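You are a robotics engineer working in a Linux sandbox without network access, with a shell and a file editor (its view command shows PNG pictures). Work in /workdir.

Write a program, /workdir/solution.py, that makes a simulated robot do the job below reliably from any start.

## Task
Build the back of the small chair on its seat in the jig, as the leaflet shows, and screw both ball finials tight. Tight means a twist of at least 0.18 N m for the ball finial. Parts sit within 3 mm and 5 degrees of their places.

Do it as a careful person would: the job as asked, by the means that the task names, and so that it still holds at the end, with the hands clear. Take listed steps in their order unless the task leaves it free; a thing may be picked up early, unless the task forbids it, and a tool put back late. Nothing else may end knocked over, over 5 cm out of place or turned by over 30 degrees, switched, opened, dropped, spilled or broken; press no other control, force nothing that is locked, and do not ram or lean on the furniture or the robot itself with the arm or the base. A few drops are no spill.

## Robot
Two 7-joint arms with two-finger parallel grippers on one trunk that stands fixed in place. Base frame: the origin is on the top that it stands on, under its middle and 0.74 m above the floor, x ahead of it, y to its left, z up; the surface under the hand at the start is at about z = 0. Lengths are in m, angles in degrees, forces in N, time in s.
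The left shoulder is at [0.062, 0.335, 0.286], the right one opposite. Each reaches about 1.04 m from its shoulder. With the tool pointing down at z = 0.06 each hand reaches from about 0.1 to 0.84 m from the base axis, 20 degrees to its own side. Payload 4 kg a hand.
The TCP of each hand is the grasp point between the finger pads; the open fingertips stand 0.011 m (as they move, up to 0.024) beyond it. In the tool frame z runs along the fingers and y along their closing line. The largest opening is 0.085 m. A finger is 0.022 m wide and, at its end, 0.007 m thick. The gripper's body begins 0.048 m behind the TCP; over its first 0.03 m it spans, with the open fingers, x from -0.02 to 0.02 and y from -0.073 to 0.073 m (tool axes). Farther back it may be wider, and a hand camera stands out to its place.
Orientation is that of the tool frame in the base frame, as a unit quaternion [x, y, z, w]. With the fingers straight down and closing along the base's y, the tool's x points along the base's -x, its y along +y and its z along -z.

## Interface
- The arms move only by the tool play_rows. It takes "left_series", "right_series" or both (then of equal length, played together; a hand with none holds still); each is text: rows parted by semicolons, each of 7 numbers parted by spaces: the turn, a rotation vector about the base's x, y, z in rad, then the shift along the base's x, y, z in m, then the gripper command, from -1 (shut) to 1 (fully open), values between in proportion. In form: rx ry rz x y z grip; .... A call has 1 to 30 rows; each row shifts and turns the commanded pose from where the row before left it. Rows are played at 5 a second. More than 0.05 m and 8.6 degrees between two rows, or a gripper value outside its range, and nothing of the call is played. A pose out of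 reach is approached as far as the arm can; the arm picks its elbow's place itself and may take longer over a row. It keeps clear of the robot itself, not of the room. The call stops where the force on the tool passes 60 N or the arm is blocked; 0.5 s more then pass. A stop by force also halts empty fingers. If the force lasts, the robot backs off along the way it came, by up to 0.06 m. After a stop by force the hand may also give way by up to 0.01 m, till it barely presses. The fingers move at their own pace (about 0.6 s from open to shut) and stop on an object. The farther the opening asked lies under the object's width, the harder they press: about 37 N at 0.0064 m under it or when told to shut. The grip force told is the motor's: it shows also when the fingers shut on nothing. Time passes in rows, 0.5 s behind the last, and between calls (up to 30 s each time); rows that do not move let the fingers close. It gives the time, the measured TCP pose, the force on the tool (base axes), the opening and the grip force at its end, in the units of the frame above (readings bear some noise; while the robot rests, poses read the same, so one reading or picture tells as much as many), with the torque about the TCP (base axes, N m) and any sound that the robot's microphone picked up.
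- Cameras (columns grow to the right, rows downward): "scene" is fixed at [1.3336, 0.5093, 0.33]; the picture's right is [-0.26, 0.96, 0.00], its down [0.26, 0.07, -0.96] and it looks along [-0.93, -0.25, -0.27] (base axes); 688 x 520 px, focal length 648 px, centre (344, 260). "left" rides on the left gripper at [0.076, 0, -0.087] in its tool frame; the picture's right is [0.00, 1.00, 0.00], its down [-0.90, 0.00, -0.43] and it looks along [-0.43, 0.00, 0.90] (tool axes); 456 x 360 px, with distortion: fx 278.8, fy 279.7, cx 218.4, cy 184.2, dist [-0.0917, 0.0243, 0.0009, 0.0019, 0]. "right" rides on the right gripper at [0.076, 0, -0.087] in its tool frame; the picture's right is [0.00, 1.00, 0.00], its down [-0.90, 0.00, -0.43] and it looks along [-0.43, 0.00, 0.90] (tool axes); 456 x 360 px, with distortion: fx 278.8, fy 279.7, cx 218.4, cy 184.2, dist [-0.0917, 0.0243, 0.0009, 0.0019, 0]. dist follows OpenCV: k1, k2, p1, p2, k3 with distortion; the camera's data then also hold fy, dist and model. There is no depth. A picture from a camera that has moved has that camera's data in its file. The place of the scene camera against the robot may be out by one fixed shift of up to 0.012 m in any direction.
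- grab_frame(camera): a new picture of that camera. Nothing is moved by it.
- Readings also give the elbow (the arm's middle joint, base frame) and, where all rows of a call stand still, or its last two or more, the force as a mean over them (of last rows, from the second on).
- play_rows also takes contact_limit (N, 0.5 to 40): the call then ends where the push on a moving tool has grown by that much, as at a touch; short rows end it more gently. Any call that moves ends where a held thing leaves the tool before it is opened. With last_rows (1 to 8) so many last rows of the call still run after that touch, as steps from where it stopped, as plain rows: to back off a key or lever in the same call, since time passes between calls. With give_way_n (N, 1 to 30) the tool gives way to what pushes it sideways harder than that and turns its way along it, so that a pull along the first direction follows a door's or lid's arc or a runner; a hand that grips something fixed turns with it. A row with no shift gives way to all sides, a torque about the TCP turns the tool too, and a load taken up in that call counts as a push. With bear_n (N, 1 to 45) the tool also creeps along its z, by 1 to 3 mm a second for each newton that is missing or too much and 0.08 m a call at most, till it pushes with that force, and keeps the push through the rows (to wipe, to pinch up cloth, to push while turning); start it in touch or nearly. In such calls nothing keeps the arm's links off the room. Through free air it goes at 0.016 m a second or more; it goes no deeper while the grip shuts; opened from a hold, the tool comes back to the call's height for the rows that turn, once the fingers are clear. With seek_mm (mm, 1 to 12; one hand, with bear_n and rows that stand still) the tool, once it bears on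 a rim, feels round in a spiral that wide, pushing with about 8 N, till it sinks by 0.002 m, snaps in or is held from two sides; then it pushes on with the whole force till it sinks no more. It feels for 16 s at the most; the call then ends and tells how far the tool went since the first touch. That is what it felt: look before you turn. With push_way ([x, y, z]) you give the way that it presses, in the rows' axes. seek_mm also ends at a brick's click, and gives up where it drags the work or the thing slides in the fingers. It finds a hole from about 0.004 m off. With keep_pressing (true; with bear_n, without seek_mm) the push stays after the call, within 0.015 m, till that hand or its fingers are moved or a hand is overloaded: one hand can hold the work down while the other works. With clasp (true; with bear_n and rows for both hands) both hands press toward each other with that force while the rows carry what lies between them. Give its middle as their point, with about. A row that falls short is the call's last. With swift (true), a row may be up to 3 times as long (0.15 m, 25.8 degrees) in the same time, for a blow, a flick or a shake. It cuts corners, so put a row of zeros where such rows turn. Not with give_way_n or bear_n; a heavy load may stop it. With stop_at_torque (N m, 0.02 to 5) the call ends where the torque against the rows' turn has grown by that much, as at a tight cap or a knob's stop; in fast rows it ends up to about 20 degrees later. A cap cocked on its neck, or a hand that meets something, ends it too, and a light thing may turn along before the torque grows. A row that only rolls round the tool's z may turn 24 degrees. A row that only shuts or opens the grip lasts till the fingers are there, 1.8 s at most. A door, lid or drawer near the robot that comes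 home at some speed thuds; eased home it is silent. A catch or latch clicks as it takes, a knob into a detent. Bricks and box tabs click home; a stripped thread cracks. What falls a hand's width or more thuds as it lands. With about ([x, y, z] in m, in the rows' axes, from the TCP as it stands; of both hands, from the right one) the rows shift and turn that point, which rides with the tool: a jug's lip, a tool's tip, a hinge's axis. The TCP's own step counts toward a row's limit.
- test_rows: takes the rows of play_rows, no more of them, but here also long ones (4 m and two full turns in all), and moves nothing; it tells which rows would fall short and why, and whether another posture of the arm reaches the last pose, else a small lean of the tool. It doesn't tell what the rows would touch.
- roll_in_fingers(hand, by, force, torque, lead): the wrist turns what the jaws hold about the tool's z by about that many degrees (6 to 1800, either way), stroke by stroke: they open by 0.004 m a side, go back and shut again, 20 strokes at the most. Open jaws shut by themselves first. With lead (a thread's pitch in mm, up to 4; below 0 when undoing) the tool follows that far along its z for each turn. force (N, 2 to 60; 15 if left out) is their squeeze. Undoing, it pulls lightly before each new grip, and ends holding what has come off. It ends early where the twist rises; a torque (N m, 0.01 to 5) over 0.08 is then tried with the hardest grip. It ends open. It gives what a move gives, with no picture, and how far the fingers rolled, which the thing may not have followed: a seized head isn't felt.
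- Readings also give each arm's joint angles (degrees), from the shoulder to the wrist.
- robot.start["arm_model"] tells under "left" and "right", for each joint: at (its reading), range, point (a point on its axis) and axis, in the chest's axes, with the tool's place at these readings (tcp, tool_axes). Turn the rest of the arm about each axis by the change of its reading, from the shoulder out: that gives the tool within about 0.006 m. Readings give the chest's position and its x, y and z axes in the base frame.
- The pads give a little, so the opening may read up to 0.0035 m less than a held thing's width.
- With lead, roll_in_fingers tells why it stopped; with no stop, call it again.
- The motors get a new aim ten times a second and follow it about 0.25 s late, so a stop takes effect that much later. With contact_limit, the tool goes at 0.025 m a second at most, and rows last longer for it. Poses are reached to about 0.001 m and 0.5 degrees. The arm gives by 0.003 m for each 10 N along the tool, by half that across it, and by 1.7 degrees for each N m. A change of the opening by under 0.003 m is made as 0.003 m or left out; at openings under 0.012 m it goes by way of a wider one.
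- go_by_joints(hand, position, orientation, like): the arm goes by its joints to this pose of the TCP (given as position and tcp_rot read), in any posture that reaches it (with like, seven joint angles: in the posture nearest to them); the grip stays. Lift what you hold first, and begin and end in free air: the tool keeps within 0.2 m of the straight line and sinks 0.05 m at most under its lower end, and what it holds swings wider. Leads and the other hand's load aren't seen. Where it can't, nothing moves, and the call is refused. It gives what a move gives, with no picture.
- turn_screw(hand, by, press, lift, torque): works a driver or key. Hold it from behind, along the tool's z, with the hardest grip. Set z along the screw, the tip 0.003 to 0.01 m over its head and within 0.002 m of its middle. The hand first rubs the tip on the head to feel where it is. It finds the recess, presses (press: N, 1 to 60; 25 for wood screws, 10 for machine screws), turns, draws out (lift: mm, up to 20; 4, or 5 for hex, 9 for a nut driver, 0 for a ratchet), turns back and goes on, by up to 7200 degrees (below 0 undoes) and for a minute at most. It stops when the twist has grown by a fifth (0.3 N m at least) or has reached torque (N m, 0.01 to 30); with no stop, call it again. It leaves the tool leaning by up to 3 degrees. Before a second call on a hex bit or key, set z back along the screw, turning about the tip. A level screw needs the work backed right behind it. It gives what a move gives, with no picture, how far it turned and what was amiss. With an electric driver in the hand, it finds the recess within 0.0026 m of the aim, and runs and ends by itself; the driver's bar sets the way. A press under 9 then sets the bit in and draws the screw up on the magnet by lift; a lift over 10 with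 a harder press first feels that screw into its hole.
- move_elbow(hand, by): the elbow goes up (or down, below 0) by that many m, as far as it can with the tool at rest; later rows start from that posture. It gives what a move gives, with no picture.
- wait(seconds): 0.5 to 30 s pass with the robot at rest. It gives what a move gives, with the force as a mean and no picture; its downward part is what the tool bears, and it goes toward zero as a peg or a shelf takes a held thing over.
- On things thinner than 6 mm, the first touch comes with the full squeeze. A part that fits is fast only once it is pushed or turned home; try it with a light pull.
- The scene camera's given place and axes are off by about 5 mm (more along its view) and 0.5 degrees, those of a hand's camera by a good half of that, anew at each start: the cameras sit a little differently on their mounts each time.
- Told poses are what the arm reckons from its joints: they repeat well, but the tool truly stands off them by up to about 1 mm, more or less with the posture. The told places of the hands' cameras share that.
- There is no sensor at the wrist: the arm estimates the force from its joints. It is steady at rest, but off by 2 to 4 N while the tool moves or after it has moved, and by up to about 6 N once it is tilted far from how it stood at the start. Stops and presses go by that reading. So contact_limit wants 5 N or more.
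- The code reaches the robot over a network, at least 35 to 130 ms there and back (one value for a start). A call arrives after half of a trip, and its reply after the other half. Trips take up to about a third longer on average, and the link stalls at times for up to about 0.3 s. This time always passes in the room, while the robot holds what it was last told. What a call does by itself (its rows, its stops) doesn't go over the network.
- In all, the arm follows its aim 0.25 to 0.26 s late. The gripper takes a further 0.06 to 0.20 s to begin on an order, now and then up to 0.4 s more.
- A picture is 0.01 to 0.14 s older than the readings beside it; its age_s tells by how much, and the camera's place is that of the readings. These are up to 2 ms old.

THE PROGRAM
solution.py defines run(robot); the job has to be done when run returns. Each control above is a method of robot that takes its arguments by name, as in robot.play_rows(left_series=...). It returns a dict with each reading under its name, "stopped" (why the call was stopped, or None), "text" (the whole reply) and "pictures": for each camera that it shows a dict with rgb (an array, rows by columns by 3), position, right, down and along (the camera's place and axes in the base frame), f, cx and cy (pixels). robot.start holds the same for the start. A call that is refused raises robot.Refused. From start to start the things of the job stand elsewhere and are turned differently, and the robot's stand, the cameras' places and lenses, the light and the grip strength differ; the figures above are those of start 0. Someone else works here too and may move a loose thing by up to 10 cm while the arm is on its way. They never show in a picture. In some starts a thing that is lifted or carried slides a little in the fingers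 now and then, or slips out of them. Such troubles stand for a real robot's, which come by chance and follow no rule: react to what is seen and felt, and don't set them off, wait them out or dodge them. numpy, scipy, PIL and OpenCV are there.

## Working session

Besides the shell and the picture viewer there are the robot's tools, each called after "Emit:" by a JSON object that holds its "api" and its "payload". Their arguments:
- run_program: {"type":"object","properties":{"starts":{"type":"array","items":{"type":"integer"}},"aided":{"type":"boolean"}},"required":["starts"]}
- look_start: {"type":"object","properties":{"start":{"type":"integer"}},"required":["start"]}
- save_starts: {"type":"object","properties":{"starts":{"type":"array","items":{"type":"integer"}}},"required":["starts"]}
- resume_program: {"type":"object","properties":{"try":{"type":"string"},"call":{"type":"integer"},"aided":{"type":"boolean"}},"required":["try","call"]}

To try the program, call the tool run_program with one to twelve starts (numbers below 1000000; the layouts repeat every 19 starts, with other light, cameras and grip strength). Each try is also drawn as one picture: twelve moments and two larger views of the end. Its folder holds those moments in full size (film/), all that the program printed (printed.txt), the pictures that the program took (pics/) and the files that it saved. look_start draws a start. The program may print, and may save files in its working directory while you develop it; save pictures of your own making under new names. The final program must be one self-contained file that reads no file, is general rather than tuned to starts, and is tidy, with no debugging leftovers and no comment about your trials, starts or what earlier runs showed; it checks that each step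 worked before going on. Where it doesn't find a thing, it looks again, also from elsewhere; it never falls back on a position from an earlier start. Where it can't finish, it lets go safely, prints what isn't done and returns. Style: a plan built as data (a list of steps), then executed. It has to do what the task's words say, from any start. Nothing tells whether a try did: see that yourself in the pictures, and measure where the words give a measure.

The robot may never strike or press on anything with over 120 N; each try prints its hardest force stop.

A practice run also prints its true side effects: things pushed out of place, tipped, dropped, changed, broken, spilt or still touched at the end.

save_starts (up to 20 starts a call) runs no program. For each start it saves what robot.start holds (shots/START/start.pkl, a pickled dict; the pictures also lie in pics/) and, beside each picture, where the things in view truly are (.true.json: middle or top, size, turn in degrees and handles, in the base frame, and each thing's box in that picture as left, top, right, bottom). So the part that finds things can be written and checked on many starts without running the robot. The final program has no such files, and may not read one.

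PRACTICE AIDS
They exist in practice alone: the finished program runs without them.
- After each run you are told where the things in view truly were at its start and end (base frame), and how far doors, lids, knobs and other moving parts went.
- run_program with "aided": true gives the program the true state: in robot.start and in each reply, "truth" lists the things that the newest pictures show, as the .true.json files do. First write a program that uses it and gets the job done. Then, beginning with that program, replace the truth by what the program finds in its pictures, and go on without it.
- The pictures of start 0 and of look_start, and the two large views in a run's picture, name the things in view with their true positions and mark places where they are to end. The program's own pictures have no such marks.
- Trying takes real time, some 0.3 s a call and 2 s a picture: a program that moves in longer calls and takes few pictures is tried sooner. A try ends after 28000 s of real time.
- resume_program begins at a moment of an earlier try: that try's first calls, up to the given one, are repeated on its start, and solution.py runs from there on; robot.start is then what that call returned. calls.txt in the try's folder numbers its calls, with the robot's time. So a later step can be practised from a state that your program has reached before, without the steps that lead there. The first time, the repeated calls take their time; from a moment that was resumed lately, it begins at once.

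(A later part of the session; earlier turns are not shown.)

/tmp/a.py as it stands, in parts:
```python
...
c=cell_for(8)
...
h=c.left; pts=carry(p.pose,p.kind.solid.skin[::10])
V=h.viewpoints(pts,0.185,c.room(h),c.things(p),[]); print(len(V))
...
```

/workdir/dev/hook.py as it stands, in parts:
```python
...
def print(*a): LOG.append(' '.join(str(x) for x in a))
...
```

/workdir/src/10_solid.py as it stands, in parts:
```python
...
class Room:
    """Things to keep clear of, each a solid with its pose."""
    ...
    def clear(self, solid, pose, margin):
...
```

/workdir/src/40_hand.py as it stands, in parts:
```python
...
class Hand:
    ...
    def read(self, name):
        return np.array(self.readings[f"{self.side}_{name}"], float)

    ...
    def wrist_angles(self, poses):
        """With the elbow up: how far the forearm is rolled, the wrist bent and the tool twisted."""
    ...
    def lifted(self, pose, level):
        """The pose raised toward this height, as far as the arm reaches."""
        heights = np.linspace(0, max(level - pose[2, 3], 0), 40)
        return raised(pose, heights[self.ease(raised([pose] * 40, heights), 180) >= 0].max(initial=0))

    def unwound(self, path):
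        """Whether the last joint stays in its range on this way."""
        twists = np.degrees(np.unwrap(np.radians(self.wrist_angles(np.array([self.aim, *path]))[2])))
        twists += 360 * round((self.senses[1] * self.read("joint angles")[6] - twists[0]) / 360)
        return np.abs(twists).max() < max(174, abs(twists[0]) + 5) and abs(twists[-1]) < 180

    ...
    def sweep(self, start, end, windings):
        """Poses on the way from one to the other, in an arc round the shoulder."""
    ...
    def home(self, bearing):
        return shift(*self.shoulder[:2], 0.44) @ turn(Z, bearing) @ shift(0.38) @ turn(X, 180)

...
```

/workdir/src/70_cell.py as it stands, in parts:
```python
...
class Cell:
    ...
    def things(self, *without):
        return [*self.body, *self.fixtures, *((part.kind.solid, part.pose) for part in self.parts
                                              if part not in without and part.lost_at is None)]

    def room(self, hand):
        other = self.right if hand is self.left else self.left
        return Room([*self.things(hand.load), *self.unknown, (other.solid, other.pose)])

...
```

```bash
cd /workdir && ls runs | tail -8; cat runs/027_start3/log.txt | cut -c1-200; echo ------; cat runs/027_start5/log.txt | cut -c1-220
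```

```text
024_start2
025_start5
025_start8
026_start8
027_start2
027_start3
027_start5
027_start8
   [46 65s] search lower rail [('0.89', 1626), ('0.67', 1017)]
   [46 65s] search crest rail [('0.89', 1205)]
   [46 65s] search finial [('0.92', 322), ('0.94', 215)]
   [46 65s] search finial [('0.94', 215)]
   [57 106s] jig [431.6 134.1  -0. ] yaw 44.96 rack [-315.   25.   -0.] 44.93 lost []
   [57 106s] left [ 0.9 -2.  -3.9] [ 0.25  0.03 -0.4 ] cast 0.04
   [57 106s] right [ 2.3  0.7 -5.4] [0.24 0.21 0.36] cast 0.00
done: find the jig and the parts
   [59] go_by_joints None 
   [66 123s] picked post tilt 0 cost 0.0 open 38 width 16.3
   [71 132s] watch q0.71 n324 seen [0.  0.  1.7] 1.1 MOVED err[-0.2 -1.9  1.7] tilt0/1
   [75 142s] lower (0, 0) h 0.1 of 18 w 16.3
   [80 145s] inspect q0.78 n342 off [ 0.4 -1.7  0.2] err[ 0.1 -0.8 -2.2] tilt0/0
done: first post
   [87 158s] picked post tilt 0 cost 0.0 open 38 width 12.0
   [91 163s] watch q0.78 n324 seen [ -1.1  -1.  -24.4] 0.0 MOVED err[1.8 1.2 0.3] tilt1/0
   [98 173s] lower (0, 0) h 15.3 of 18 w 12.0
   [103 179s] lower (2.5, 0) h 18.4 of 18 w 12.0
   [106 184s] lower (-2.5, 0) h 18.0 of 18 w 12.0
   [113 191s] lower (0, 2.5) h 17.9 of 18 w 12.0
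   [117 197s] lower (0, -2.5) h 17.9 of 18 w 12.0
   [123 206s] lower (2.5, 2.5) h -1.1 of 18 w 12.0
   [128 210s] inspect q0.83 n363 off [ 0.2 -1.6  0.1] err[ 0.1 -0.2 -2.1] tilt0/0
done: second post
   [140 230s] confirm lower rail True q0.80 n798 err[ 0.3 -0.6  0. ] tilt0/0
   [151 248s] picked lower rail tilt 0 cost 0.5 open 52 width 30.0
   [158 261s] watch q0.69 n266 seen [ 0.   0.  -1.5] 0.4  err[-0.3 -0.4  1.5] tilt0/0
   [165 282s] lower (0, 0) h 0.8 of 181 w 30.0
   [170 286s] inspect q0.73 n379 off [ 0.2 -0.7  0.3] err[-0.3 -0.6 -0.2] tilt0/0
done: lower rail
   [181 304s] picked spindle tilt 0 cost 0.0 open 34 width 12.0
   [186 312s] watch q0.71 n235 seen [-1.2 -0.7  1.5] 0.8  err[ 1.6  0.5 -0.1] tilt0/0
   [190 321s] lower (0, 0) h -3.3 of 12 w 12.0
   [195 325s] inspect q0.74 n261 off [ 0.4 -0.7  0.1] err[ 1.3  0.5 -1.2] tilt0/0
done: first spindle
   [206 340s] picked spindle tilt 0 cost 0.0 open 34 width 12.0
   [211 348s] watch q0.71 n240 seen [-1.2 -0.3 -4.9] 0.5 MOVED err[-0.  -0.6 -5.1] tilt0/0
   [216 358s] lower (0, 0) h -8.0 of 12 w 12.0
   [221 364s] lower (2.5, 0) h -7.9 of 12 w 12.0
   [226 370s] lower (-2.5, 0) h 3.5 of 12 w 12.0
   [231 374s] inspect q0.79 n260 off [ 0.8 -1.1  0.3] err[-0.5  0.1 -1.6] tilt0/0
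done: second spindle
   [240 390s] picked spindle tilt 0 cost 0.0 open 34 width 12.0
   [245 397s] watch q0.78 n235 seen [-0.9 -0.2 -0.7] 0.0  err[ 1.9 -0.4 -0. ] tilt0/0
   [250 407s] lower (0, 0) h -2.5 of 12 w 12.0
   [255 410s] inspect q0.85 n258 off [0.4 0.4 0.1] err[ 0.4 -0.6 -0.1] tilt0/0
done: third spindle
   [263 423s] picked spindle tilt 0 cost 0.0 open 34 width 12.0
   [268 434s] watch q0.78 n237 seen [0.9 0.5 0.4] 0.3  err[-0.5 -0.9 -0.5] tilt0/0
   [275 446s] lower (0, 0) h -3.0 of 12 w 12.0
   [280 449s] inspect q0.87 n232 off [ 0.5 -0.1  0.2] err[ 0.8 -0.6 -0.6] tilt0/0
done: fourth spindle
   [291 468s] picked splat tilt 0 cost 0.0 open 30 width 7.9
   [296 478s] watch q0.72 n225 seen [0.8 0.8 0.7] 0.2  err[ 1.   0.1 -0. ] tilt0/0
   [300 486s] lower (0, 0) h -0.9 of 12 w 7.9
   [305 490s] inspect q0.65 n211 off [0.4 1.8 0.3] err[1.8 0.6 1.3] tilt0/0
done: splat
   [317 511s] confirm crest rail True q0.89 n624 err[ 0.9 -0.7  0. ] tilt0/0
   [328 525s] picked crest rail tilt 0 cost 0.0 open 44 width 22.1
   [335 539s] watch q0.78 n207 seen [ 0.9  0.9 -0.8] 0.4  err[ 0.2  0.1 -0.1] tilt0/0
   [341 552s] lower (0, 0) h -0.0 of 40 w 22.1
   [346 555s] inspect q0.76 n316 off [ 0.2 -0.5  0.2] err[ 0.6 -0.8 -0.2] tilt0/0
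done: crest rail
   [358 579s] confirm finial True q0.93 n256 err[ 1.2  0.  -0.3] tilt83/81
   [366 589s] picked finial tilt 21 cost 0.9 open 49 width 26.4
   [368] STOP stopped in row 28 (left hand): the held thing left the tool; the commanded pose is now the measured one
   [368 596s] follow failed 36 goal [0.45 0.3  0.33] [ 0.43 -0.75 -0.5 ] miss [73.2 36.6 21.3] 28.3 q [-6. 68. -2. 42. 15. 87. 35.] [-39.  14. -21.  92. -29.  68.  79.] min ease 0 heard: thud | stoppe
first finial: the finial slipped out of the fingers
   [383 617s] search finial [('0.91', 339)]
   [392 631s] confirm finial True q0.86 n247 err[ 0.3 -0.6 -0.3] tilt90/81
   [400 642s] picked finial tilt 21 cost 1.2 open 49 width 26.4
   [408 661s] watch q0.66 n131 seen [-0.6  1.   0.3] 1.5  err[ 1.2 -2.  -0.4] tilt9/0
   [411 668s] lower (0, 5.5) h 4.4 of 4 w 26.4
   [415 672s] lower (0, 0) h 4.1 of 4 w 26.0
   [422 678s] lower (2.5, 0) h 0.3 of 4 w 26.0
   [427 682s] inspect q0.76 n162 off [0.5 6.5 0. ] err[-0.4 -0.   0.2] tilt0/0
   [431] go_by_joints None 
   [438] roll_in_fingers None fingers rolled: 960.0 | strokes: 6
   [439] roll_in_fingers None fingers rolled: 720.0 | strokes: 5
   [440] roll_in_fingers the twist at the wrist rose to the torque asked for fingers rolled: 508.0 | strokes: 5 | stopped: the twist at the wrist rose to the torque asked for
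   [442] STOP stopped in row 3 (left hand): the torque grew by the amount asked; the commanded pose is now the measured one
   [442 883s] screw True q7 134 w 26.0
   [447 886s] inspect q0.71 n152 off [0.2 0.3 0.1] err[-0.1 -0.5 -0. ] tilt0/0
done: first finial
   [452] go_by_joints None 
   [461 914s] confirm finial True q0.86 n256 err[ 0.1 -0.2 -0.3] tilt83/81
   [469 924s] picked finial tilt 21 cost 0.7 open 49 width 26.4
   [476 940s] watch q0.85 n78 seen [-0.1 -0.2 -0. ] 0.9  err[ 0.3 -0.4  0.1] tilt2/0
   [482 949s] lower (0, 5.5) h 4.3 of 4 w 26.4
   [485 953s] lower (0, 0) h 0.0 of 4 w 26.4
   [490 956s] inspect q0.78 n148 off [0.4 6.5 0.1] err[-0.2  0.3  0.1] tilt0/0
   [500] roll_in_fingers None fingers rolled: 938.0 | strokes: 6
   [501] roll_in_fingers None fingers rolled: 900.0 | strokes: 6
   [502] roll_in_fingers the twist at the wrist rose to the torque asked for fingers rolled: 322.0 | strokes: 4 | stopped: the twist at the wrist rose to the torque asked for
   [504] STOP stopped in row 2 (left hand): the torque grew by the amount asked; the commanded pose is now the measured one
   [504 1144s] screw True q7 92 w 26.0
   [509 1148s] inspect q0.77 n153 off [ 0.5 -0.1  0.1] err[ 0.5 -0.3 -0.4] tilt0/0
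done: second finial
done: look the back over
   [522 1177s] end; cpu 42
------
   [6] go_by_joints None 
   [48 68s] search lower rail [('0.77', 1814), ('0.59', 1208)]
   [48 68s] search crest rail [('0.82', 1418)]
   [48 68s] search finial [('0.91', 299), ('0.80', 352)]
   [48 68s] search finial [('0.80', 352)]
   [54] test_rows: right hand would fall short: row 11, 12 (row 11: the arm would meet the other arm; short by 0.012 m and 3.0 degrees; another posture of the arm reaches the last
   [60 103s] jig [361.   64.5   0. ] yaw 45.09 rack [-314.5   24.7   -0. ] 45.06 lost []
   [60 103s] left [-0.3 -0.2  0.8] [ 0.01  0.01 -0.14] cast 0.01
   [60 103s] right [ 3.3 -2.5  3.9] [-0.08  0.23  0.19] cast 0.00
done: find the jig and the parts
   [67 116s] picked post tilt 0 cost 0.0 open 38 width 16.4
   [72 126s] watch q0.59 n333 seen [ 0.5 -0.5  0.2] 0.3  err[-0.7 -0.3  1.3] tilt0/0
   [80 139s] lower (0, 0) h -9.1 of 18 w 16.4
   [85 145s] lower (2.5, 0) h 8.9 of 18 w 16.4
   [92 153s] lower (-2.5, 0) h 8.9 of 18 w 16.4
   [96 160s] lower (0, 2.5) h 8.7 of 18 w 16.4
   [100 166s] lower (0, -2.5) h 8.9 of 18 w 16.4
   [104 172s] lower (2.5, 2.5) h 8.9 of 18 w 16.4
   [108 178s] lower (2.5, -2.5) h 9.1 of 18 w 16.4
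   [114 186s] lower (-2.5, 2.5) h 8.9 of 18 w 16.4
   [122 195s] lower (-2.5, -2.5) h 8.7 of 18 w 16.4
   [126 201s] lower (5, 0) h 8.8 of 18 w 16.4
   [132 209s] lower (-5, 0) h 7.9 of 18 w 16.4
   [137 216s] lower (5, 2.5) h 9.1 of 18 w 16.4
   [142 223s] lower (5, -2.5) h 9.0 of 18 w 16.4
   [146 229s] lower (-5, 2.5) h 8.7 of 18 w 16.4
   [150 235s] lower (-5, -2.5) h 8.8 of 18 w 16.4
   [158 245s] lower (0, 0) h 8.8 of 18 w 16.4
   [162 247s] watch q0.55 n320 seen [-2.3  2.3  3.7] 0.1 MOVED err[ 2.7 -2.9 -5.3] tilt3/0
   [170 258s] lower (0, 0) h 12.4 of 18 w 16.4
   [176 266s] lower (2.5, 0) h 12.5 of 18 w 16.4
   [181 272s] lower (-2.5, 0) h 12.4 of 18 w 16.4
   [187 280s] lower (0, 2.5) h 12.3 of 18 w 16.4
   [193 288s] lower (0, -2.5) h 12.5 of 18 w 16.0
   [201 297s] lower (2.5, 2.5) h 12.6 of 18 w 16.0
   [207 305s] lower (2.5, -2.5) h 12.5 of 18 w 16.0
   [213 312s] lower (-2.5, 2.5) h 12.3 of 18 w 16.0
   [218 319s] lower (-2.5, -2.5) h 12.7 of 18 w 16.0
   [222 325s] lower (5, 0) h 12.8 of 18 w 16.0
   [229 334s] lower (-5, 0) h 12.3 of 18 w 16.0
   [233 340s] lower (5, 2.5) h 12.6 of 18 w 16.0
   [239 348s] lower (5, -2.5) h 12.6 of 18 w 16.0
   [244 355s] lower (-5, 2.5) h 12.5 of 18 w 16.0
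   [248 361s] lower (-5, -2.5) h 12.7 of 18 w 16.0
   [252 367s] lower (0, 0) h 12.6 of 18 w 16.0
first post: the post does not go in
   [261 386s] lower (0, 0) h 16.1 of 18 w 16.0
   [265 391s] lower (2.5, 0) h 15.9 of 18 w 16.0
   [268 396s] lower (-2.5, 0) h 15.5 of 18 w 16.0
   [274 403s] lower (0, 2.5) h 15.7 of 18 w 16.0
   [278 408s] lower (0, -2.5) h 15.2 of 18 w 16.0
   [282 414s] lower (2.5, 2.5) h 15.3 of 18 w 16.0
   [286 419s] lower (2.5, -2.5) h 15.2 of 18 w 16.0
   [293 427s] lower (-2.5, 2.5) h 15.0 of 18 w 16.0
   [301 437s] lower (-2.5, -2.5) h 12.6 of 18 w 16.0
   [306 444s] lower (5, 0) h 12.7 of 18 w 16.0
   [311 450s] lower (-5, 0) h 12.3 of 18 w 16.0
   [316 458s] lower (5, 2.5) h 12.7 of 18 w 16.0
   [323 466s] lower (5, -2.5) h 12.7 of 18 w 16.0
   [331 475s] lower (-5, 2.5) h 12.6 of 18 w 16.0
   [339 484s] lower (-5, -2.5) h 12.4 of 18 w 16.0
   [347 494s] lower (0, 0) h 11.2 of 18 w 16.0
   [354 505s] lower (0, 0) h 11.1 of 18 w 16.0
   [362 514s] lower (2.5, 0) h 12.8 of 18 w 16.0
   [370 523s] lower (-2.5, 0) h 12.5 of 18 w 16.0
   [375 530s] lower (0, 2.5) h 12.5 of 18 w 16.0
   [381 538s] lower (0, -2.5) h 12.5 of 18 w 16.0
   [385 544s] lower (2.5, 2.5) h 12.6 of 18 w 16.0
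   [389 550s] lower (2.5, -2.5) h 12.6 of 18 w 16.0
   [397 560s] lower (-2.5, 2.5) h 12.6 of 18 w 16.0
   [403 568s] lower (-2.5, -2.5) h 12.4 of 18 w 16.0
   [410 576s] lower (5, 0) h 12.8 of 18 w 16.0
   [414 582s] lower (-5, 0) h 12.4 of 18 w 16.0
   [420 590s] lower (5, 2.5) h 12.9 of 18 w 16.0
   [426 598s] lower (5, -2.5) h 12.7 of 18 w 16.0
   [433 606s] lower (-5, 2.5) h 12.7 of 18 w 16.0
   [439 614s] lower (-5, -2.5) h 12.7 of 18 w 16.0
   [446 623s] lower (0, 0) h 11.1 of 18 w 16.0
   [465] go_by_joints None 
   [468 658s] search post [('0.77', 608), ('0.77', 607)]
   [477] go_by_joints None 
   [480 677s] confirm post True q0.81 n523 err[ 0.7  1.2 -1.9] tilt0/0
   [487 686s] picked post tilt 0 cost 0.0 open 38 width 16.4
   [494 700s] watch q0.68 n321 seen [0.2 0.2 2.6] 0.6  err[-0.1  0.5 -1.9] tilt0/0
   [501 712s] lower (0, 0) h -10.0 of 18 w 16.4
   [509 721s] lower (2.5, 0) h -9.8 of 18 w 16.4
   [514 727s] lower (-2.5, 0) h 7.9 of 18 w 16.4
   [522 736s] lower (0, 2.5) h 7.6 of 18 w 16.4
   [530 746s] lower (0, -2.5) h -10.0 of 18 w 16.4
   [535 750s] inspect q0.72 n359 off [ 0.7 -1.6  0.1] err[-0.7  0.8 -2.1] tilt0/0
done: first post
   [542 763s] picked post tilt 0 cost 0.0 open 38 width 16.4
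   [546 768s] watch q0.63 n347 seen [ 0.5 -0.5 -3.2] 0.1 MOVED err[-0.7  0.9 -2.5] tilt0/0
   [550 776s] lower (0, 0) h 4.1 of 18 w 16.0
   [566 797s] confirm post False q0.25 n531 err[ -4.5  21.  -12.5] tilt10/0
   [579 819s] search post [('0.82', 716)]
   [589 838s] confirm post True q0.78 n544 err[-0.7  1.4 -1.3] tilt10/10
   [589 838s] inspect q0.78 n544 off [20.  13.1 11.2] err[-0.7  1.4 -1.3] tilt10/10
   [597 852s] picked post tilt 10 cost 0.9 open 38 width 16.0
   [603 858s] watch q0.62 n368 seen [-0.1  0.1 -7.4] 0.6 MOVED err[-1.   0.9 -8.3] tilt0/0
   [609 869s] lower (0, 0) h -3.9 of 18 w 16.0
   [614 872s] inspect q0.73 n367 off [ 0.2 -0.3  0.3] err[ 0.4  1.1 -0.8] tilt0/0
done: second post
   [625 889s] confirm lower rail True q0.75 n798 err[-0.6 -0.2  0. ] tilt0/0
   [634 905s] picked lower rail tilt 0 cost 2.3 open 39 width 30.0
   [641 917s] watch q0.70 n259 seen [ 0.3  0.3 -1.3] 0.4  err[-0.8 -0.1  0. ] tilt0/0
   [647 939s] lower (0, 0) h -24.4 of 181 w 29.6
   [648 944s] follow failed 24 goal [0.29 0.13 0.26] [-0. -0. -1.] miss [ 0.6  0.1 -5.6] 0.2 q [ 17.  28. -29. 130.  29.  28.  66.] [ -1.   6. -44. 112.   5.  63.  90.] min ease 15 : [[1.0, 0.0, 0.0], [0.0, 1.0, 0.0], [0
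lower rail: the left hand did not arrive: out of reach
   [655 960s] lower (0, 0) h -3.1 of 0 w 29.6
   [670 985s] confirm lower rail True q0.75 n798 err[ 0.  -0.5  0. ] tilt0/0
   [678 1000s] picked lower rail tilt 0 cost 3.3 open 52 width 30.0
   [686 1022s] watch q0.74 n261 seen [-0.3 -0.4 -2. ] 0.1  err[0.2 0.8 0.2] tilt0/0
   [692 1045s] lower (0, 0) h -23.1 of 181 w 29.6
   [693 1050s] follow failed 24 goal [0.32 0.16 0.26] [ 0.  0. -1.] miss [ 0.4  0.5 -6.1] 0.2 q [ 37.  24.   7. 129.  -7.  27. 110.] [ 39.   4.   7. 112.  -1.  64. 104.] min ease 17 : [[1.0, 0.0, 0.0], [0.0, 1.0, 0.0], [
lower rail: the left hand did not arrive: out of reach
   [703 1078s] lower (0, 0) h -8.9 of 0 w 29.6
   [718 1106s] confirm lower rail True q0.76 n782 err[0.3 0.1 0. ] tilt0/0
   [727 1120s] picked lower rail tilt 0 cost 4.9 open 39 width 30.0
   [734 1133s] watch q0.77 n270 seen [ 0.3  0.3 -1.3] 0.2  err[-0.6 -0.4 -0.3] tilt0/0
   [741 1156s] lower (0, 0) h -23.4 of 181 w 29.6
   [748 1178s] lower (2.5, 0) h -23.8 of 181 w 29.6
   [755 1201s] lower (-2.5, 0) h -24.5 of 181 w 29.6
   [764 1225s] lower (0, 2.5) h -24.5 of 181 w 29.6
   [765 1230s] follow failed 24 goal [0.25 0.09 0.26] [ 0.  0. -1.] miss [ 0.4 -0.9 -5.2] 0.2 q [ 64.  24.  16. 130. -14.  27. -82.] [ 71.   3.  21. 113.  -1.  64. -95.] min ease 16 : [[1.0, 0.0, 0.0], [0.0, 1.0, 0.0], [
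lower rail: the left hand did not arrive: out of reach
   [773 1247s] lower (0, 0) h -9.9 of 0 w 29.6
   [788 1275s] confirm lower rail True q0.76 n793 err[-0.3 -0.5  0. ] tilt0/0
   [799 1291s] picked lower rail tilt 0 cost 4.3 open 39 width 30.0
   [801] STOP stopped in row 12 (left hand): the held thing left the tool; the commanded pose is now the measured one
   [801 1294s] follow failed 79 goal [0.32 0.16 0.33] [ 0.  0. -1.] miss [229.5  22.5 -15.6] 88.2 q [  34.   47.   30.   92.  -29.   49. -130.] [  36.   31.   37.   68.  -18.   86. -139.] min ease 24 heard: thud | stoppe
lower rail: the lower rail slipped out of the fingers
   [815 1313s] search lower rail []
   [845 1346s] search lower rail [('0.82', 1067), ('0.80', 1067)]
   [854 1361s] confirm lower rail True q0.75 n779 err[-1.1 -0.   0. ] tilt0/0
   [862 1372s] picked lower rail tilt 0 cost 3.8 open 39 width 30.0
   [869 1387s] watch q0.70 n264 seen [-0.2 -0.2 -1.2] 0.0  err[-1.2  0.4 -0.1] tilt0/0
   [878 1412s] lower (0, 0) h -23.7 of 181 w 29.6
   [879 1417s] follow failed 24 goal [0.27 0.11 0.26] [-0. -0. -1.] miss [ 0.   0.5 -6.1] 0.2 q [  37.   24.  -12.  130.   10.   26. -102.] [ 32.   4. -15. 112.   1.  64. -92.] min ease 16 : [[1.0, 0.0, 0.0], [0.0, 1.0, 
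lower rail: the left hand did not arrive: out of reach
   [887 1436s] lower (0, 0) h -8.5 of 0 w 29.6
   [901 1454s] confirm lower rail True q0.69 n798 err[-1.  -0.6  0. ] tilt0/0
   [908 1466s] picked lower rail tilt 0 cost 3.8 open 39 width 30.0
   [915 1478s] watch q0.78 n266 seen [ 1.2  1.2 -2.1] 0.1  err[-0.9 -0.1  1.4] tilt0/0
   [921 1501s] lower (0, 0) h -24.0 of 181 w 29.6
   [922 1506s] follow failed 24 goal [0.32 0.16 0.26] [ 0.  0. -1.] miss [ 0.3  0.5 -6.5] 0.3 q [ 19.  26. -20. 129.  20.  27.  81.] [  7.   5. -29. 112.   3.  63.  98.] min ease 16 : [[1.0, 0.0, 0.0], [0.0, 1.0, 0.0], [
lower rail: the left hand did not arrive: out of reach
   [932 1524s] lower (0, 0) h -7.7 of 0 w 29.6
   [946 1543s] confirm lower rail True q0.74 n773 err[-0.6  0.1  0. ] tilt0/0
   [955 1556s] picked lower rail tilt 0 cost 3.7 open 39 width 30.0
   [962 1571s] watch q0.73 n261 seen [-0.4 -0.4 -0.8] 0.1  err[-0.6  0.4 -0.5] tilt1/0
   [968 1593s] lower (0, 0) h -23.6 of 181 w 29.6
   [974 1615s] lower (2.5, 0) h -24.5 of 181 w 29.6
   [983 1639s] lower (-2.5, 0) h -24.8 of 181 w 29.6
   [990 1662s] lower (0, 2.5) h -30.4 of 181 w 30.4
   [1000 1686s] lower (0, -2.5) h -30.8 of 181 w 30.0
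   [1006 1707s] lower (2.5, 2.5) h -29.2 of 181 w 30.0
   [1012 1728s] lower (2.5, -2.5) h -30.9 of 181 w 29.6
   [1020 1745s] lower (-2.5, 2.5) h 91.4 of 181 w 32.0
   [1025 1762s] lower (-2.5, -2.5) h 90.6 of 181 w 32.8
   [1031 1780s] lower (5, 0) h 90.3 of 181 w 32.8
   [1036 1797s] lower (-5, 0) h 90.3 of 181 w 32.8
   [1041 1814s] lower (5, 2.5) h 90.1 of 181 w 32.8
   [1050 1834s] lower (5, -2.5) h 89.9 of 181 w 32.8
   [1059 1855s] lower (-5, 2.5) h 90.5 of 181 w 32.8
   [1065 1873s] lower (-5, -2.5) h 90.5 of 181 w 32.8
   [1072 1899s] lower (0, 0) h -30.9 of 181 w 32.8
   [1076 1902s] watch q0.31 n311 seen [ -0.2  -0.1 -14. ] 0.7  err[ -0.3   1.2 -49.8] tilt1/0
   [1084 1926s] lower (0, 0) h -29.7 of 181 w 32.4
   [1092 1948s] lower (2.5, 0) h -31.1 of 181 w 32.4
   [1098 1970s] lower (-2.5, 0) h -31.9 of 181 w 32.4
   [1104 1984s] lower (0, 2.5) h 90.3 of 181 w 32.4
   [1110 2009s] lower (0, -2.5) h -29.1 of 181 w 32.8
   [1117 2031s] lower (2.5, 2.5) h -30.3 of 181 w 32.8
   [1125 2054s] lower (2.5, -2.5) h -31.5 of 181 w 32.8
   [1131 2075s] lower (-2.5, 2.5) h -29.6 of 181 w 32.8
   [1137 2096s] lower (-2.5, -2.5) h -29.8 of 181 w 32.4
   [1142 2110s] lower (5, 0) h 90.4 of 181 w 32.8
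   [1148 2126s] lower (-5, 0) h 118.7 of 181 w 32.8
   [1153 2143s] lower (5, 2.5) h 90.2 of 181 w 32.8
   [1158 2160s] lower (5, -2.5) h 90.5 of 181 w 32.8
   [1163 2177s] lower (-5, 2.5) h 90.5 of 181 w 32.8
   [1169 2195s] lower (-5, -2.5) h 90.5 of 181 w 32.8
   [1175 2220s] lower (0, 0) h -31.5 of 181 w 32.8
   [1180 2223s] inspect q0.75 n318 off [ 0.3 -0.9  0.4] err[ 0.5  1.5 -0.5] tilt0/0
done: lower rail
   [1189 2240s] picked spindle tilt 0 cost 0.0 open 34 width 12.0
   [1194 2248s] watch q0.64 n257 seen [ 0.1  0.1 -0.3] 0.7  err[-0.5  0.7 -0.4] tilt1/0
   [1197 2254s] lower (0, 0) h 12.0 of 12 w 12.0
   [1201 2259s] lower (2.5, 0) h 11.9 of 12 w 12.0
   [1206 2266s] lower (-2.5, 0) h -3.9 of 12 w 11.6
   [1211 2270s] inspect q0.75 n240 off [ 0.4 -3.5  0.5] err[ 0.1  1.2 -4. ] tilt0/0
done: first spindle
   [1215] go_by_joints None 
   [1221 2287s] picked spindle tilt 0 cost 0.0 open 34 width 12.0
   [1226 2295s] watch q0.77 n264 seen [-0.  -0.  -2.6] 0.1  err[-0.6  1.   0.9] tilt0/0
   [1234 2307s] lower (0, 0) h -2.7 of 12 w 12.0
   [1239 2311s] inspect q0.77 n260 off [ 0.2 -1.4  0.2] err[-0.5  1.2 -1.9] tilt0/0
done: second spindle
   [1246 2322s] picked spindle tilt 0 cost 0.0 open 34 width 12.0
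   [1250 2329s] watch q0.71 n263 seen [-0.6  2.2 -6.7] 1.4 MOVED err[-1.1  4.7 -6.3] tilt0/1
   [1255 2339s] lower (0, 0) h -8.9 of 12 w 12.0
   [1259 2345s] lower (2.5, 0) h -9.7 of 12 w 12.0
   [1266 2352s] lower (-2.5, 0) h 2.0 of 12 w 12.0
   [1282 2371s] confirm spindle False q0.21 n384 err[-72.9 -73.3  -0.5] tilt0/0
   [1295 2396s] search spindle []
   [1310] go_by_joints None 
   [1328 2440s] search spindle [('0.94', 451)]
   [1338 2462s] confirm spindle True q0.88 n441 err[-0.2  0.8 -0.1] tilt108/108
   [1338 2462s] inspect q0.88 n441 off [  81.7 -218.7  108.5] err[-0.2  0.8 -0.1] tilt108/108
   [1348 2476s] picked spindle tilt 12 cost 2.2 open 36 width 13.2
   [1356 2494s] lower (0, 0) h -2.5 of 0 w 13.2
   [1365] go_by_joints None 
   [1372 2518s] confirm spindle True q0.78 n441 err[-0.8  0.1 -0.3] tilt92/92
   [1380 2534s] picked spindle tilt 47 cost 3.7 open 34 width 11.6
   [1387 2549s] watch q0.76 n263 seen [ 1.   3.8 -2.1] 0.4  err[-1.1 -0.2  0.9] tilt0/0
   [1391 2559s] lower (0, 0) h -23.9 of 12 w 12.4
   [1396 2566s] lower (2.5, 0) h -24.4 of 12 w 12.4
   [1402 2573s] lower (-2.5, 0) h -23.7 of 12 w 13.6
   [1407 2580s] lower (0, 2.5) h -29.4 of 12 w 13.6
   [1412 2586s] lower (0, -2.5) h -24.5 of 12 w 13.6
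   [1419 2595s] lower (2.5, 2.5) h -24.8 of 12 w 13.6
   [1424 2602s] lower (2.5, -2.5) h -24.8 of 12 w 13.6
   [1430 2609s] lower (-2.5, 2.5) h -23.5 of 12 w 13.6
   [1435 2616s] lower (-2.5, -2.5) h -24.7 of 12 w 13.6
   [1441 2623s] lower (5, 0) h -25.0 of 12 w 13.6
   [1446 2630s] lower (-5, 0) h -25.1 of 12 w 13.6
   [1451 2637s] lower (5, 2.5) h -25.2 of 12 w 13.6
   [1456 2644s] lower (5, -2.5) h -25.4 of 12 w 13.6
   [1462 2651s] lower (-5, 2.5) h -25.5 of 12 w 13.6
   [1467 2658s] lower (-5, -2.5) h -25.5 of 12 w 13.6
   [1472 2664s] lower (0, 0) h -30.2 of 12 w 13.6
   [1476 2666s] watch q0.45 n257 seen [ -0.8  -3.2 -34.3] 1.4  err[ -0.9   0.2 -37.9] tilt1/0
   [1482 2677s] lower (0, 0) h -30.8 of 12 w 13.6
   [1487 2684s] lower (2.5, 0) h -29.7 of 12 w 13.6
   [1493 2691s] lower (-2.5, 0) h -26.0 of 12 w 13.6
   [1498 2698s] lower (0, 2.5) h -26.0 of 12 w 13.6
   [1503 2704s] lower (0, -2.5) h -26.1 of 12 w 13.6
   [1507 2710s] lower (2.5, 2.5) h -26.6 of 12 w 13.6
   [1514 2718s] lower (2.5, -2.5) h -26.7 of 12 w 13.6
   [1522 2727s] lower (-2.5, 2.5) h -30.6 of 12 w 14.0
   [1528 2735s] lower (-2.5, -2.5) h -26.6 of 12 w 14.0
   [1533 2742s] lower (5, 0) h -26.8 of 12 w 14.0
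   [1539 2749s] lower (-5, 0) h -28.0 of 12 w 14.0
   [1543 2755s] lower (5, 2.5) h -27.6 of 12 w 14.0
   [1550 2763s] lower (5, -2.5) h -27.6 of 12 w 14.0
   [1556 2770s] lower (-5, 2.5) h -27.9 of 12 w 14.0
   [1564 2779s] lower (-5, -2.5) h -28.2 of 12 w 14.0
   [1572 2788s] lower (0, 0) h -27.6 of 12 w 14.0
third spindle: the spindle does not go in
   [1580 2807s] lower (0, 0) h 1.9 of 0 w 13.6
   [1595 2829s] confirm spindle False q0.42 n439 err[-26.8 -27.9  -0.3] tilt92/92
   [1609 2856s] search spindle [('0.68', 583)]
   [1618 2866s] confirm spindle False q0.58 n441 err[-0.7 -0.  -3.9] tilt92/90
   [1648 2899s] search spindle [('0.67', 606)]
   [1658 2919s] confirm spindle True q0.74 n440 err[-0.6  0.5 -0.3] tilt92/92
   [1662] go_by_joints None 
   [1669 2940s] picked spindle tilt 47 cost 3.7 open 34 width 11.6
   [1676 2956s] watch q0.76 n249 seen [-2.2 -2.3 -0.8] 2.2  err[1.1 2.  1. ] tilt3/0
   [1679 2962s] lower (0, 0) h 12.2 of 12 w 11.6
   [1685 2971s] lower (2.5, 0) h -25.5 of 12 w 12.4
   [1690 2976s] inspect q0.77 n259 off [ 0.7 -0.3  0.2] err[ 0.6  1.2 -0.8] tilt0/0
done: third spindle
   [1692] test_rows: left hand would fall short: row 17, 18 (row 17: the arm would meet the other arm; short by 0.01 m and 0.0 degrees; no clear posture reaches the last pose from h
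   [1693] test_rows: left hand would fall short: row 19, 20 (row 19: the arm would meet the other arm; short by 0.013 m and 0.0 degrees; no clear posture reaches the last pose from 
   [1694] test_rows: left hand would fall short: row 20, 21 (row 20: the arm would meet the other arm; short by 0.006 m and 0.0 degrees; no clear posture reaches the last pose from 
   [1697] test_rows: left hand would fall short: row 17, 18 (row 17: the arm would meet the other arm; short by 0.008 m and 0.0 degrees; no clear posture reaches the last pose from 
   [1698] test_rows: left hand would fall short: row 19, 20 (row 19: the arm would meet the other arm; short by 0.011 m and 0.0 degrees; no clear posture reaches the last pose from 
   [1699] test_rows: left hand would fall short: row 21 (row 21: the arm would meet the other arm; short by 0.045 m and 0.0 degrees; no clear posture reaches the last pose from here
   [1702] go_by_joints None 
   [1703] test_rows: left hand would fall short: row 25, 26 (row 25: the arm would meet the other arm; short by 0.006 m and 0.0 degrees; no clear posture reaches the last pose from 
   [1704] test_rows: left hand would fall short: row 26, 27 (row 26: the arm would meet the other arm; short by 0.009 m and 0.0 degrees; no clear posture reaches the last pose from 
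   [1705] test_rows: left hand would fall short: row 27 (row 27: the arm would meet the other arm; short by 0.045 m and 0.0 degrees; no clear posture reaches the last pose from here
fourth spindle: the left hand finds no free way
   [1714 3004s] picked spindle tilt 0 cost 0.0 open 34 width 12.0
   [1721 3017s] watch q0.75 n235 seen [-0.2 -0.3  0.2] 0.6  err[-0.2  1.6  0.1] tilt0/0
   [1725 3026s] lower (0, 0) h -3.5 of 12 w 12.0
   [1730 3030s] inspect q0.69 n232 off [ 0.2 -1.6  0.4] err[-0.3  1.4 -2.1] tilt0/0
done: fourth spindle
   [1738 3048s] picked splat tilt 0 cost 0.0 open 30 width 8.0
   [1743 3056s] watch q0.76 n225 seen [0.9 0.9 0.3] 0.4  err[-0.1  0.3  0.3] tilt0/0
   [1747 3066s] lower (0, 0) h -22.8 of 12 w 8.0
   [1748 3067s] follow failed 3 goal [0.29 0.13 0.2 ] [ 0.  0. -1.] miss [ 0.   0.5 -5.1] 0.2 q [ 17.  12. -27. 121.   8.  48.  86.] [ 16.  10. -28. 120.   6.  52.  88.] min ease 37 : [[1.0, 0.0, 0.0], [0.0, 1.0, 0.0], [
splat: the left hand did not arrive: out of reach
   [1755 3085s] lower (0, 0) h -22.9 of 12 w 8.0
   [1756 3086s] follow failed 3 goal [ 0.17 -0.19  0.13] [ 0.  0. -1.] miss [ 0.5  0.5 -5. ] 0.1 q [ 61.  45. -30.  83.  24.  58.  38.] [ 61.  44. -30.  83.  24.  60.  39.] min ease 44 : [[1.0, 0.0, 0.0], [0.0, 1.0, 0.0]
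   [1772] go_by_joints None 
   [1778 3121s] search splat [('0.65', 481), ('0.63', 483)]
   [1782] test_rows: left hand would fall short: row 16, 17, 20, 21, 22, 23 (row 16: the arm would meet the robot's body; short by 0.013 m and 8.0 degrees; another posture of the ar
   [1783] test_rows: left hand would fall short: row 15, 16, 17, 21, 22, 23, 24 (row 15: the arm would meet the robot's body; short by 0.004 m and 3.0 degrees; another posture of th
   [1784] test_rows: left hand would fall short: row 16, 17, 18, 22, 23, 24, 25 (row 16: the arm would meet the robot's body; short by 0.009 m and 6.0 degrees; another posture of th
   [1790] go_by_joints None 
   [1791] go_by_joints None 
splat: the left hand finds no free way
   [1792] go_by_joints None 
splat: the left hand finds no free way
   [1793] go_by_joints None 
splat: the left hand finds no free way
   [1794] go_by_joints None 
splat: the left hand finds no free way
   [1795] go_by_joints None 
splat: the left hand finds no free way
   [1796] go_by_joints None 
splat: the left hand finds no free way
   [1797] go_by_joints None 
splat: the left hand finds no free way
not done: splat, crest rail, first finial, second finial, look the back over
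   [1797 3166s] end; cpu 91
```

```bash
cd /workdir && cat /tmp/a.py; cat runs/027_start8/log.txt | cut -c1-200 | tail -50; echo; tail -32 runs/027_start2/log.txt | cut -c1-200
```

```text
import sys; sys.argv=['x','[]']
exec(open('dev/t3.py').read())
c=cell_for(8)
for step in PLAN[1:-1]:
    k,spot=step.arguments[:2]; g=c.jig@place(*spot); p=c.next_part(k,g); p.leave(g); p.built=True
h=c.left; pts=carry(p.pose,p.kind.solid.skin[::10])
V=h.viewpoints(pts,0.185,c.room(h),c.things(p),[]); print(len(V))
h.aim=h.home(-40)
for v in V[:6]: print(v[:3,3],v[:3,2],h.ease(v),len(list(itertools.islice(h.ways(v,c.room(h)),3))))
   [494 863s] picked finial tilt 21 cost 1.5 open 49 width 26.4
   [502 884s] watch q0.69 n97 seen [-1.3 -1.3 -0.4] 0.9  err[ 0.5  1.  -0.3] tilt1/0
   [509 894s] lower (0, 5.5) h 3.8 of 4 w 26.4
   [513 898s] lower (0, 0) h 3.5 of 4 w 26.4
   [518 903s] lower (2.5, 0) h 3.3 of 4 w 25.9
   [522 908s] lower (-2.5, 0) h -1.6 of 4 w 25.9
   [527 911s] inspect q0.75 n139 off [0.4 6.7 0. ] err[-0.1  0.1  0.4] tilt0/0
   [533] roll_in_fingers None fingers rolled: 890.0 | strokes: 6
   [534] roll_in_fingers None fingers rolled: 900.0 | strokes: 6
   [535] roll_in_fingers None fingers rolled: 720.0 | strokes: 5
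   [536] roll_in_fingers the twist at the wrist rose to the torque asked for fingers rolled: 204.0 | strokes: 4 | stopped: the twist at the wrist rose to the torque asked for
   [538] STOP stopped in row 12 (left hand): the torque grew by the amount asked; the commanded pose is now the measured one
   [538 1164s] screw True q7 43 w 25.6
   [543 1167s] inspect q0.71 n151 off [ 0.8 -0.   0.1] err[-0.5 -0.  -0.4] tilt0/0
done: first finial
   [556 1194s] confirm finial True q0.78 n253 err[-0.4  0.3 -0.3] tilt83/81
second finial: the finial is no longer where it was
   [572 1221s] confirm finial False q0.07 n244 err[ 13.6 -79.7  -0.3] tilt81/81
   [586 1249s] search finial [('0.91', 319)]
   [596 1269s] confirm finial True q0.86 n249 err[-0.2  0.3 -0.3] tilt81/81
   [604 1284s] picked finial tilt 9 cost 0.3 open 49 width 26.4
   [613 1300s] lower (0, 0) h -1.1 of 0 w 26.4
   [626 1318s] confirm finial True q0.90 n251 err[ 0.2 -0.4 -0.3] tilt90/81
   [635 1331s] picked finial tilt 36 cost 1.8 open 49 width 26.4
   [642 1346s] watch q0.66 n76 seen [0.4 0.  0.4] 1.6  err[-0.9  0.1  0.7] tilt9/0
   [645 1352s] lower (0, 5.5) h 4.5 of 4 w 26.9
   [651 1358s] lower (0, 0) h 3.9 of 4 w 26.4
   [654 1362s] lower (2.5, 0) h 3.7 of 4 w 26.4
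   [657 1366s] lower (-2.5, 0) h 2.6 of 4 w 26.4
   [661 1370s] lower (0, 2.5) h 2.3 of 4 w 26.4
   [665 1375s] lower (0, -2.5) h 2.2 of 4 w 26.4
   [672 1382s] lower (2.5, 2.5) h 2.2 of 4 w 26.4
   [677 1387s] lower (2.5, -2.5) h 1.5 of 4 w 26.4
   [686] go_by_joints None 
   [687] go_by_joints None 
second finial: the left hand finds no free way
   [688] go_by_joints None 
second finial: the left hand finds no free way
   [689] go_by_joints None 
second finial: the left hand finds no free way
   [690] go_by_joints None 
second finial: the left hand finds no free way
   [691] go_by_joints None 
second finial: the left hand finds no free way
   [692] go_by_joints None 
second finial: the left hand finds no free way
   [693] go_by_joints None 
second finial: the left hand finds no free way
not done: second finial, look the back over
   [693 1421s] end; cpu 55

   [164 296s] watch q0.62 n238 seen [ 0.6  0.4 -1.9] 0.3  err[-0.9  0.   0.6] tilt0/0
   [169 306s] lower (0, 0) h -3.4 of 12 w 11.9
   [174 310s] inspect q0.62 n261 off [ 0.7 -1.1  0.4] err[-0.5  0.1 -1.6] tilt0/0
done: first spindle
   [182 323s] picked spindle tilt 0 cost 0.0 open 34 width 11.9
   [187 332s] watch q0.68 n240 seen [-2.8 -0.8 -5.2] 1.2 MOVED err[ 0.3  0.3 -3.9] tilt0/0
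   [192 342s] lower (0, 0) h -7.8 of 12 w 11.9
   [199 350s] lower (2.5, 0) h 4.0 of 12 w 11.9
   [216 374s] confirm spindle False q0.23 n388 err[-24.8 -26.1  -0.5] tilt0/0
   [226] go_by_joints None 
   [232 400s] search spindle []
   [262 435s] search spindle [('0.93', 631)]
   [272 458s] confirm spindle True q0.85 n441 err[-0.5 -0.2 -0.3] tilt92/92
   [272 458s] inspect q0.85 n441 off [ 307.8 -216.4   91.7] err[-0.5 -0.2 -0.3] tilt92/92
second spindle: there is no way to grasp the spindle
   [278] go_by_joints None 
   [284 479s] confirm spindle True q0.88 n437 err[-0.3 -0.4 -0.3] tilt92/92
second spindle: there is no way to grasp the spindle
   [292 494s] confirm spindle True q0.91 n436 err[-0.4 -0.1 -0.3] tilt92/92
second spindle: there is no way to grasp the spindle
   [301 514s] confirm spindle True q0.91 n442 err[-0.5 -0.2 -0.3] tilt92/92
second spindle: there is no way to grasp the spindle
   [310 527s] confirm spindle True q0.89 n440 err[-0.3 -0.1 -0.3] tilt92/92
second spindle: there is no way to grasp the spindle
   [318 544s] confirm spindle True q0.90 n442 err[-0.4 -0.1 -0.3] tilt92/92
second spindle: there is no way to grasp the spindle
   [328 560s] confirm spindle True q0.90 n437 err[-0.1 -0.4 -0.3] tilt92/92
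second spindle: there is no way to grasp the spindle
   [336 575s] confirm spindle True q0.90 n432 err[-0.3 -0.1 -0.3] tilt92/92
second spindle: there is no way to grasp the spindle
not done: second spindle, third spindle, fourth spindle, splat, crest rail, first finial, second finial, look the back over
   [336 575s] end; cpu 46
```

```bash
cd /workdir && cat >> /tmp/a.py <<'E'
v=V[0]; room=c.room(h)
print('twist',h.wrist_angles(np.array([h.aim,v])))
for level in np.arange(min(h.aim[2,3],v[2,3]),0.6,0.03):
    up,down=h.lifted(h.aim,level),h.lifted(v,level)
    for w in (0,1,-1):
        ac=h.sweep(up,down,w)
        if not h.unwound(ac): continue
        ac=[h.lifted(p,level) for p in ac]
        bad=[[i for i,t in enumerate([*c.things(),(c.right.solid,c.right.pose)]) if not Room([t]).clear(h.solid,p,0.012)] for p in [up,down,*ac]]
        print('%.2f'%level,w,len(ac),sorted(set(sum(bad,[]))), [i for i,b in enumerate(bad) if b][:10])
E
python3 /tmp/a.py
```

```text
27
[0.3  0.11 0.36] [ 0.  0. -1.] 27.59632956296082 0
[0.3  0.13 0.36] [ 0.  0. -1.] 27.648108567467986 0
[0.29 0.14 0.36] [ 0.  0. -1.] 27.625351439167716 0
[0.27 0.11 0.36] [ 0.34  0.   -0.94] 37.112360688484 0
[0.33 0.14 0.34] [-0.3  -0.17 -0.94] 19.91508679833153 0
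[0.27 0.12 0.36] [ 0.3  -0.17 -0.94] 15.539466883954674 0
twist [[  0.     0.  ]
 [ 98.88  82.4 ]
 [  0.   137.42]]
0.36 0 35 [18] [0, 2, 3, 4, 5, 6, 7, 8, 9, 10]
0.39 0 35 [18] [0, 2, 3, 4, 5, 6, 7, 8, 9, 10]
0.42 0 35 [18] [0, 2, 3, 4, 5, 6, 7, 8, 9, 10]
0.45 0 35 [18] [0, 2, 3, 4, 5, 6, 7, 8, 9, 10]
0.48 0 35 [18] [0, 2, 3, 4, 5, 6, 7, 8, 9, 10]
0.51 0 35 [18] [0, 2, 3, 4, 5, 6, 7, 8, 9, 10]
0.54 0 35 [18] [0, 2, 3, 4, 5, 6, 7, 8, 9, 10]
0.57 0 35 [18] [0, 2, 3, 4, 5, 6, 7, 8, 9, 10]
0.60 0 35 [18] [0, 2, 3, 4, 5, 6, 7, 8, 9, 10]
```

```bash
cd /workdir && tail -22 runs/027_start8/calls.txt | cut -c1-160; python3 - <<'E'
import re
s=open('/tmp/a.py').read()
s=s.replace("h.aim=h.home(-40)","h.aim=h.home(-40); c.right.readings['right_position']=c.wayside[:3,3]; c.right.readings['right_tcp_rot']=Rotation.from_matrix(c.wayside[:3,:3]).as_quat()")
open('/tmp/a.py','w').write(s)
E
python3 /tmp/a.py | head -12
```

```text
672 1381.5 s play_rows
673 1382.6 s play_rows
674 1383.4 s play_rows
675 1384.2 s play_rows
676 1385.0 s play_rows
677 1386.8 s play_rows
678 1387.8 s play_rows
679 1389.1 s play_rows
680 1390.3 s play_rows
681 1390.4 s grab_frame
682 1390.5 s grab_frame
683 1390.7 s test_rows
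684 1395.1 s play_rows
685 1396.7 s play_rows
686 1401.5 s go_by_joints
687 1403.7 s go_by_joints
688 1406.6 s go_by_joints
689 1409.4 s go_by_joints
690 1412.4 s go_by_joints
691 1415.3 s go_by_joints
692 1418.3 s go_by_joints
693 1421.3 s go_by_joints
27
[0.3  0.11 0.36] [ 0.  0. -1.] 27.59632956296082 3
[0.3  0.13 0.36] [ 0.  0. -1.] 27.648108567467986 3
[0.29 0.14 0.36] [ 0.  0. -1.] 27.625351439167716 3
[0.27 0.11 0.36] [ 0.34  0.   -0.94] 37.112360688484 3
[0.33 0.14 0.34] [-0.3  -0.17 -0.94] 19.91508679833153 3
[0.27 0.12 0.36] [ 0.3  -0.17 -0.94] 15.539466883954674 3
twist [[  0.     0.  ]
 [ 98.88  82.4 ]
 [  0.   137.42]]
0.36 0 35 [] []
0.39 0 35 [] []
```

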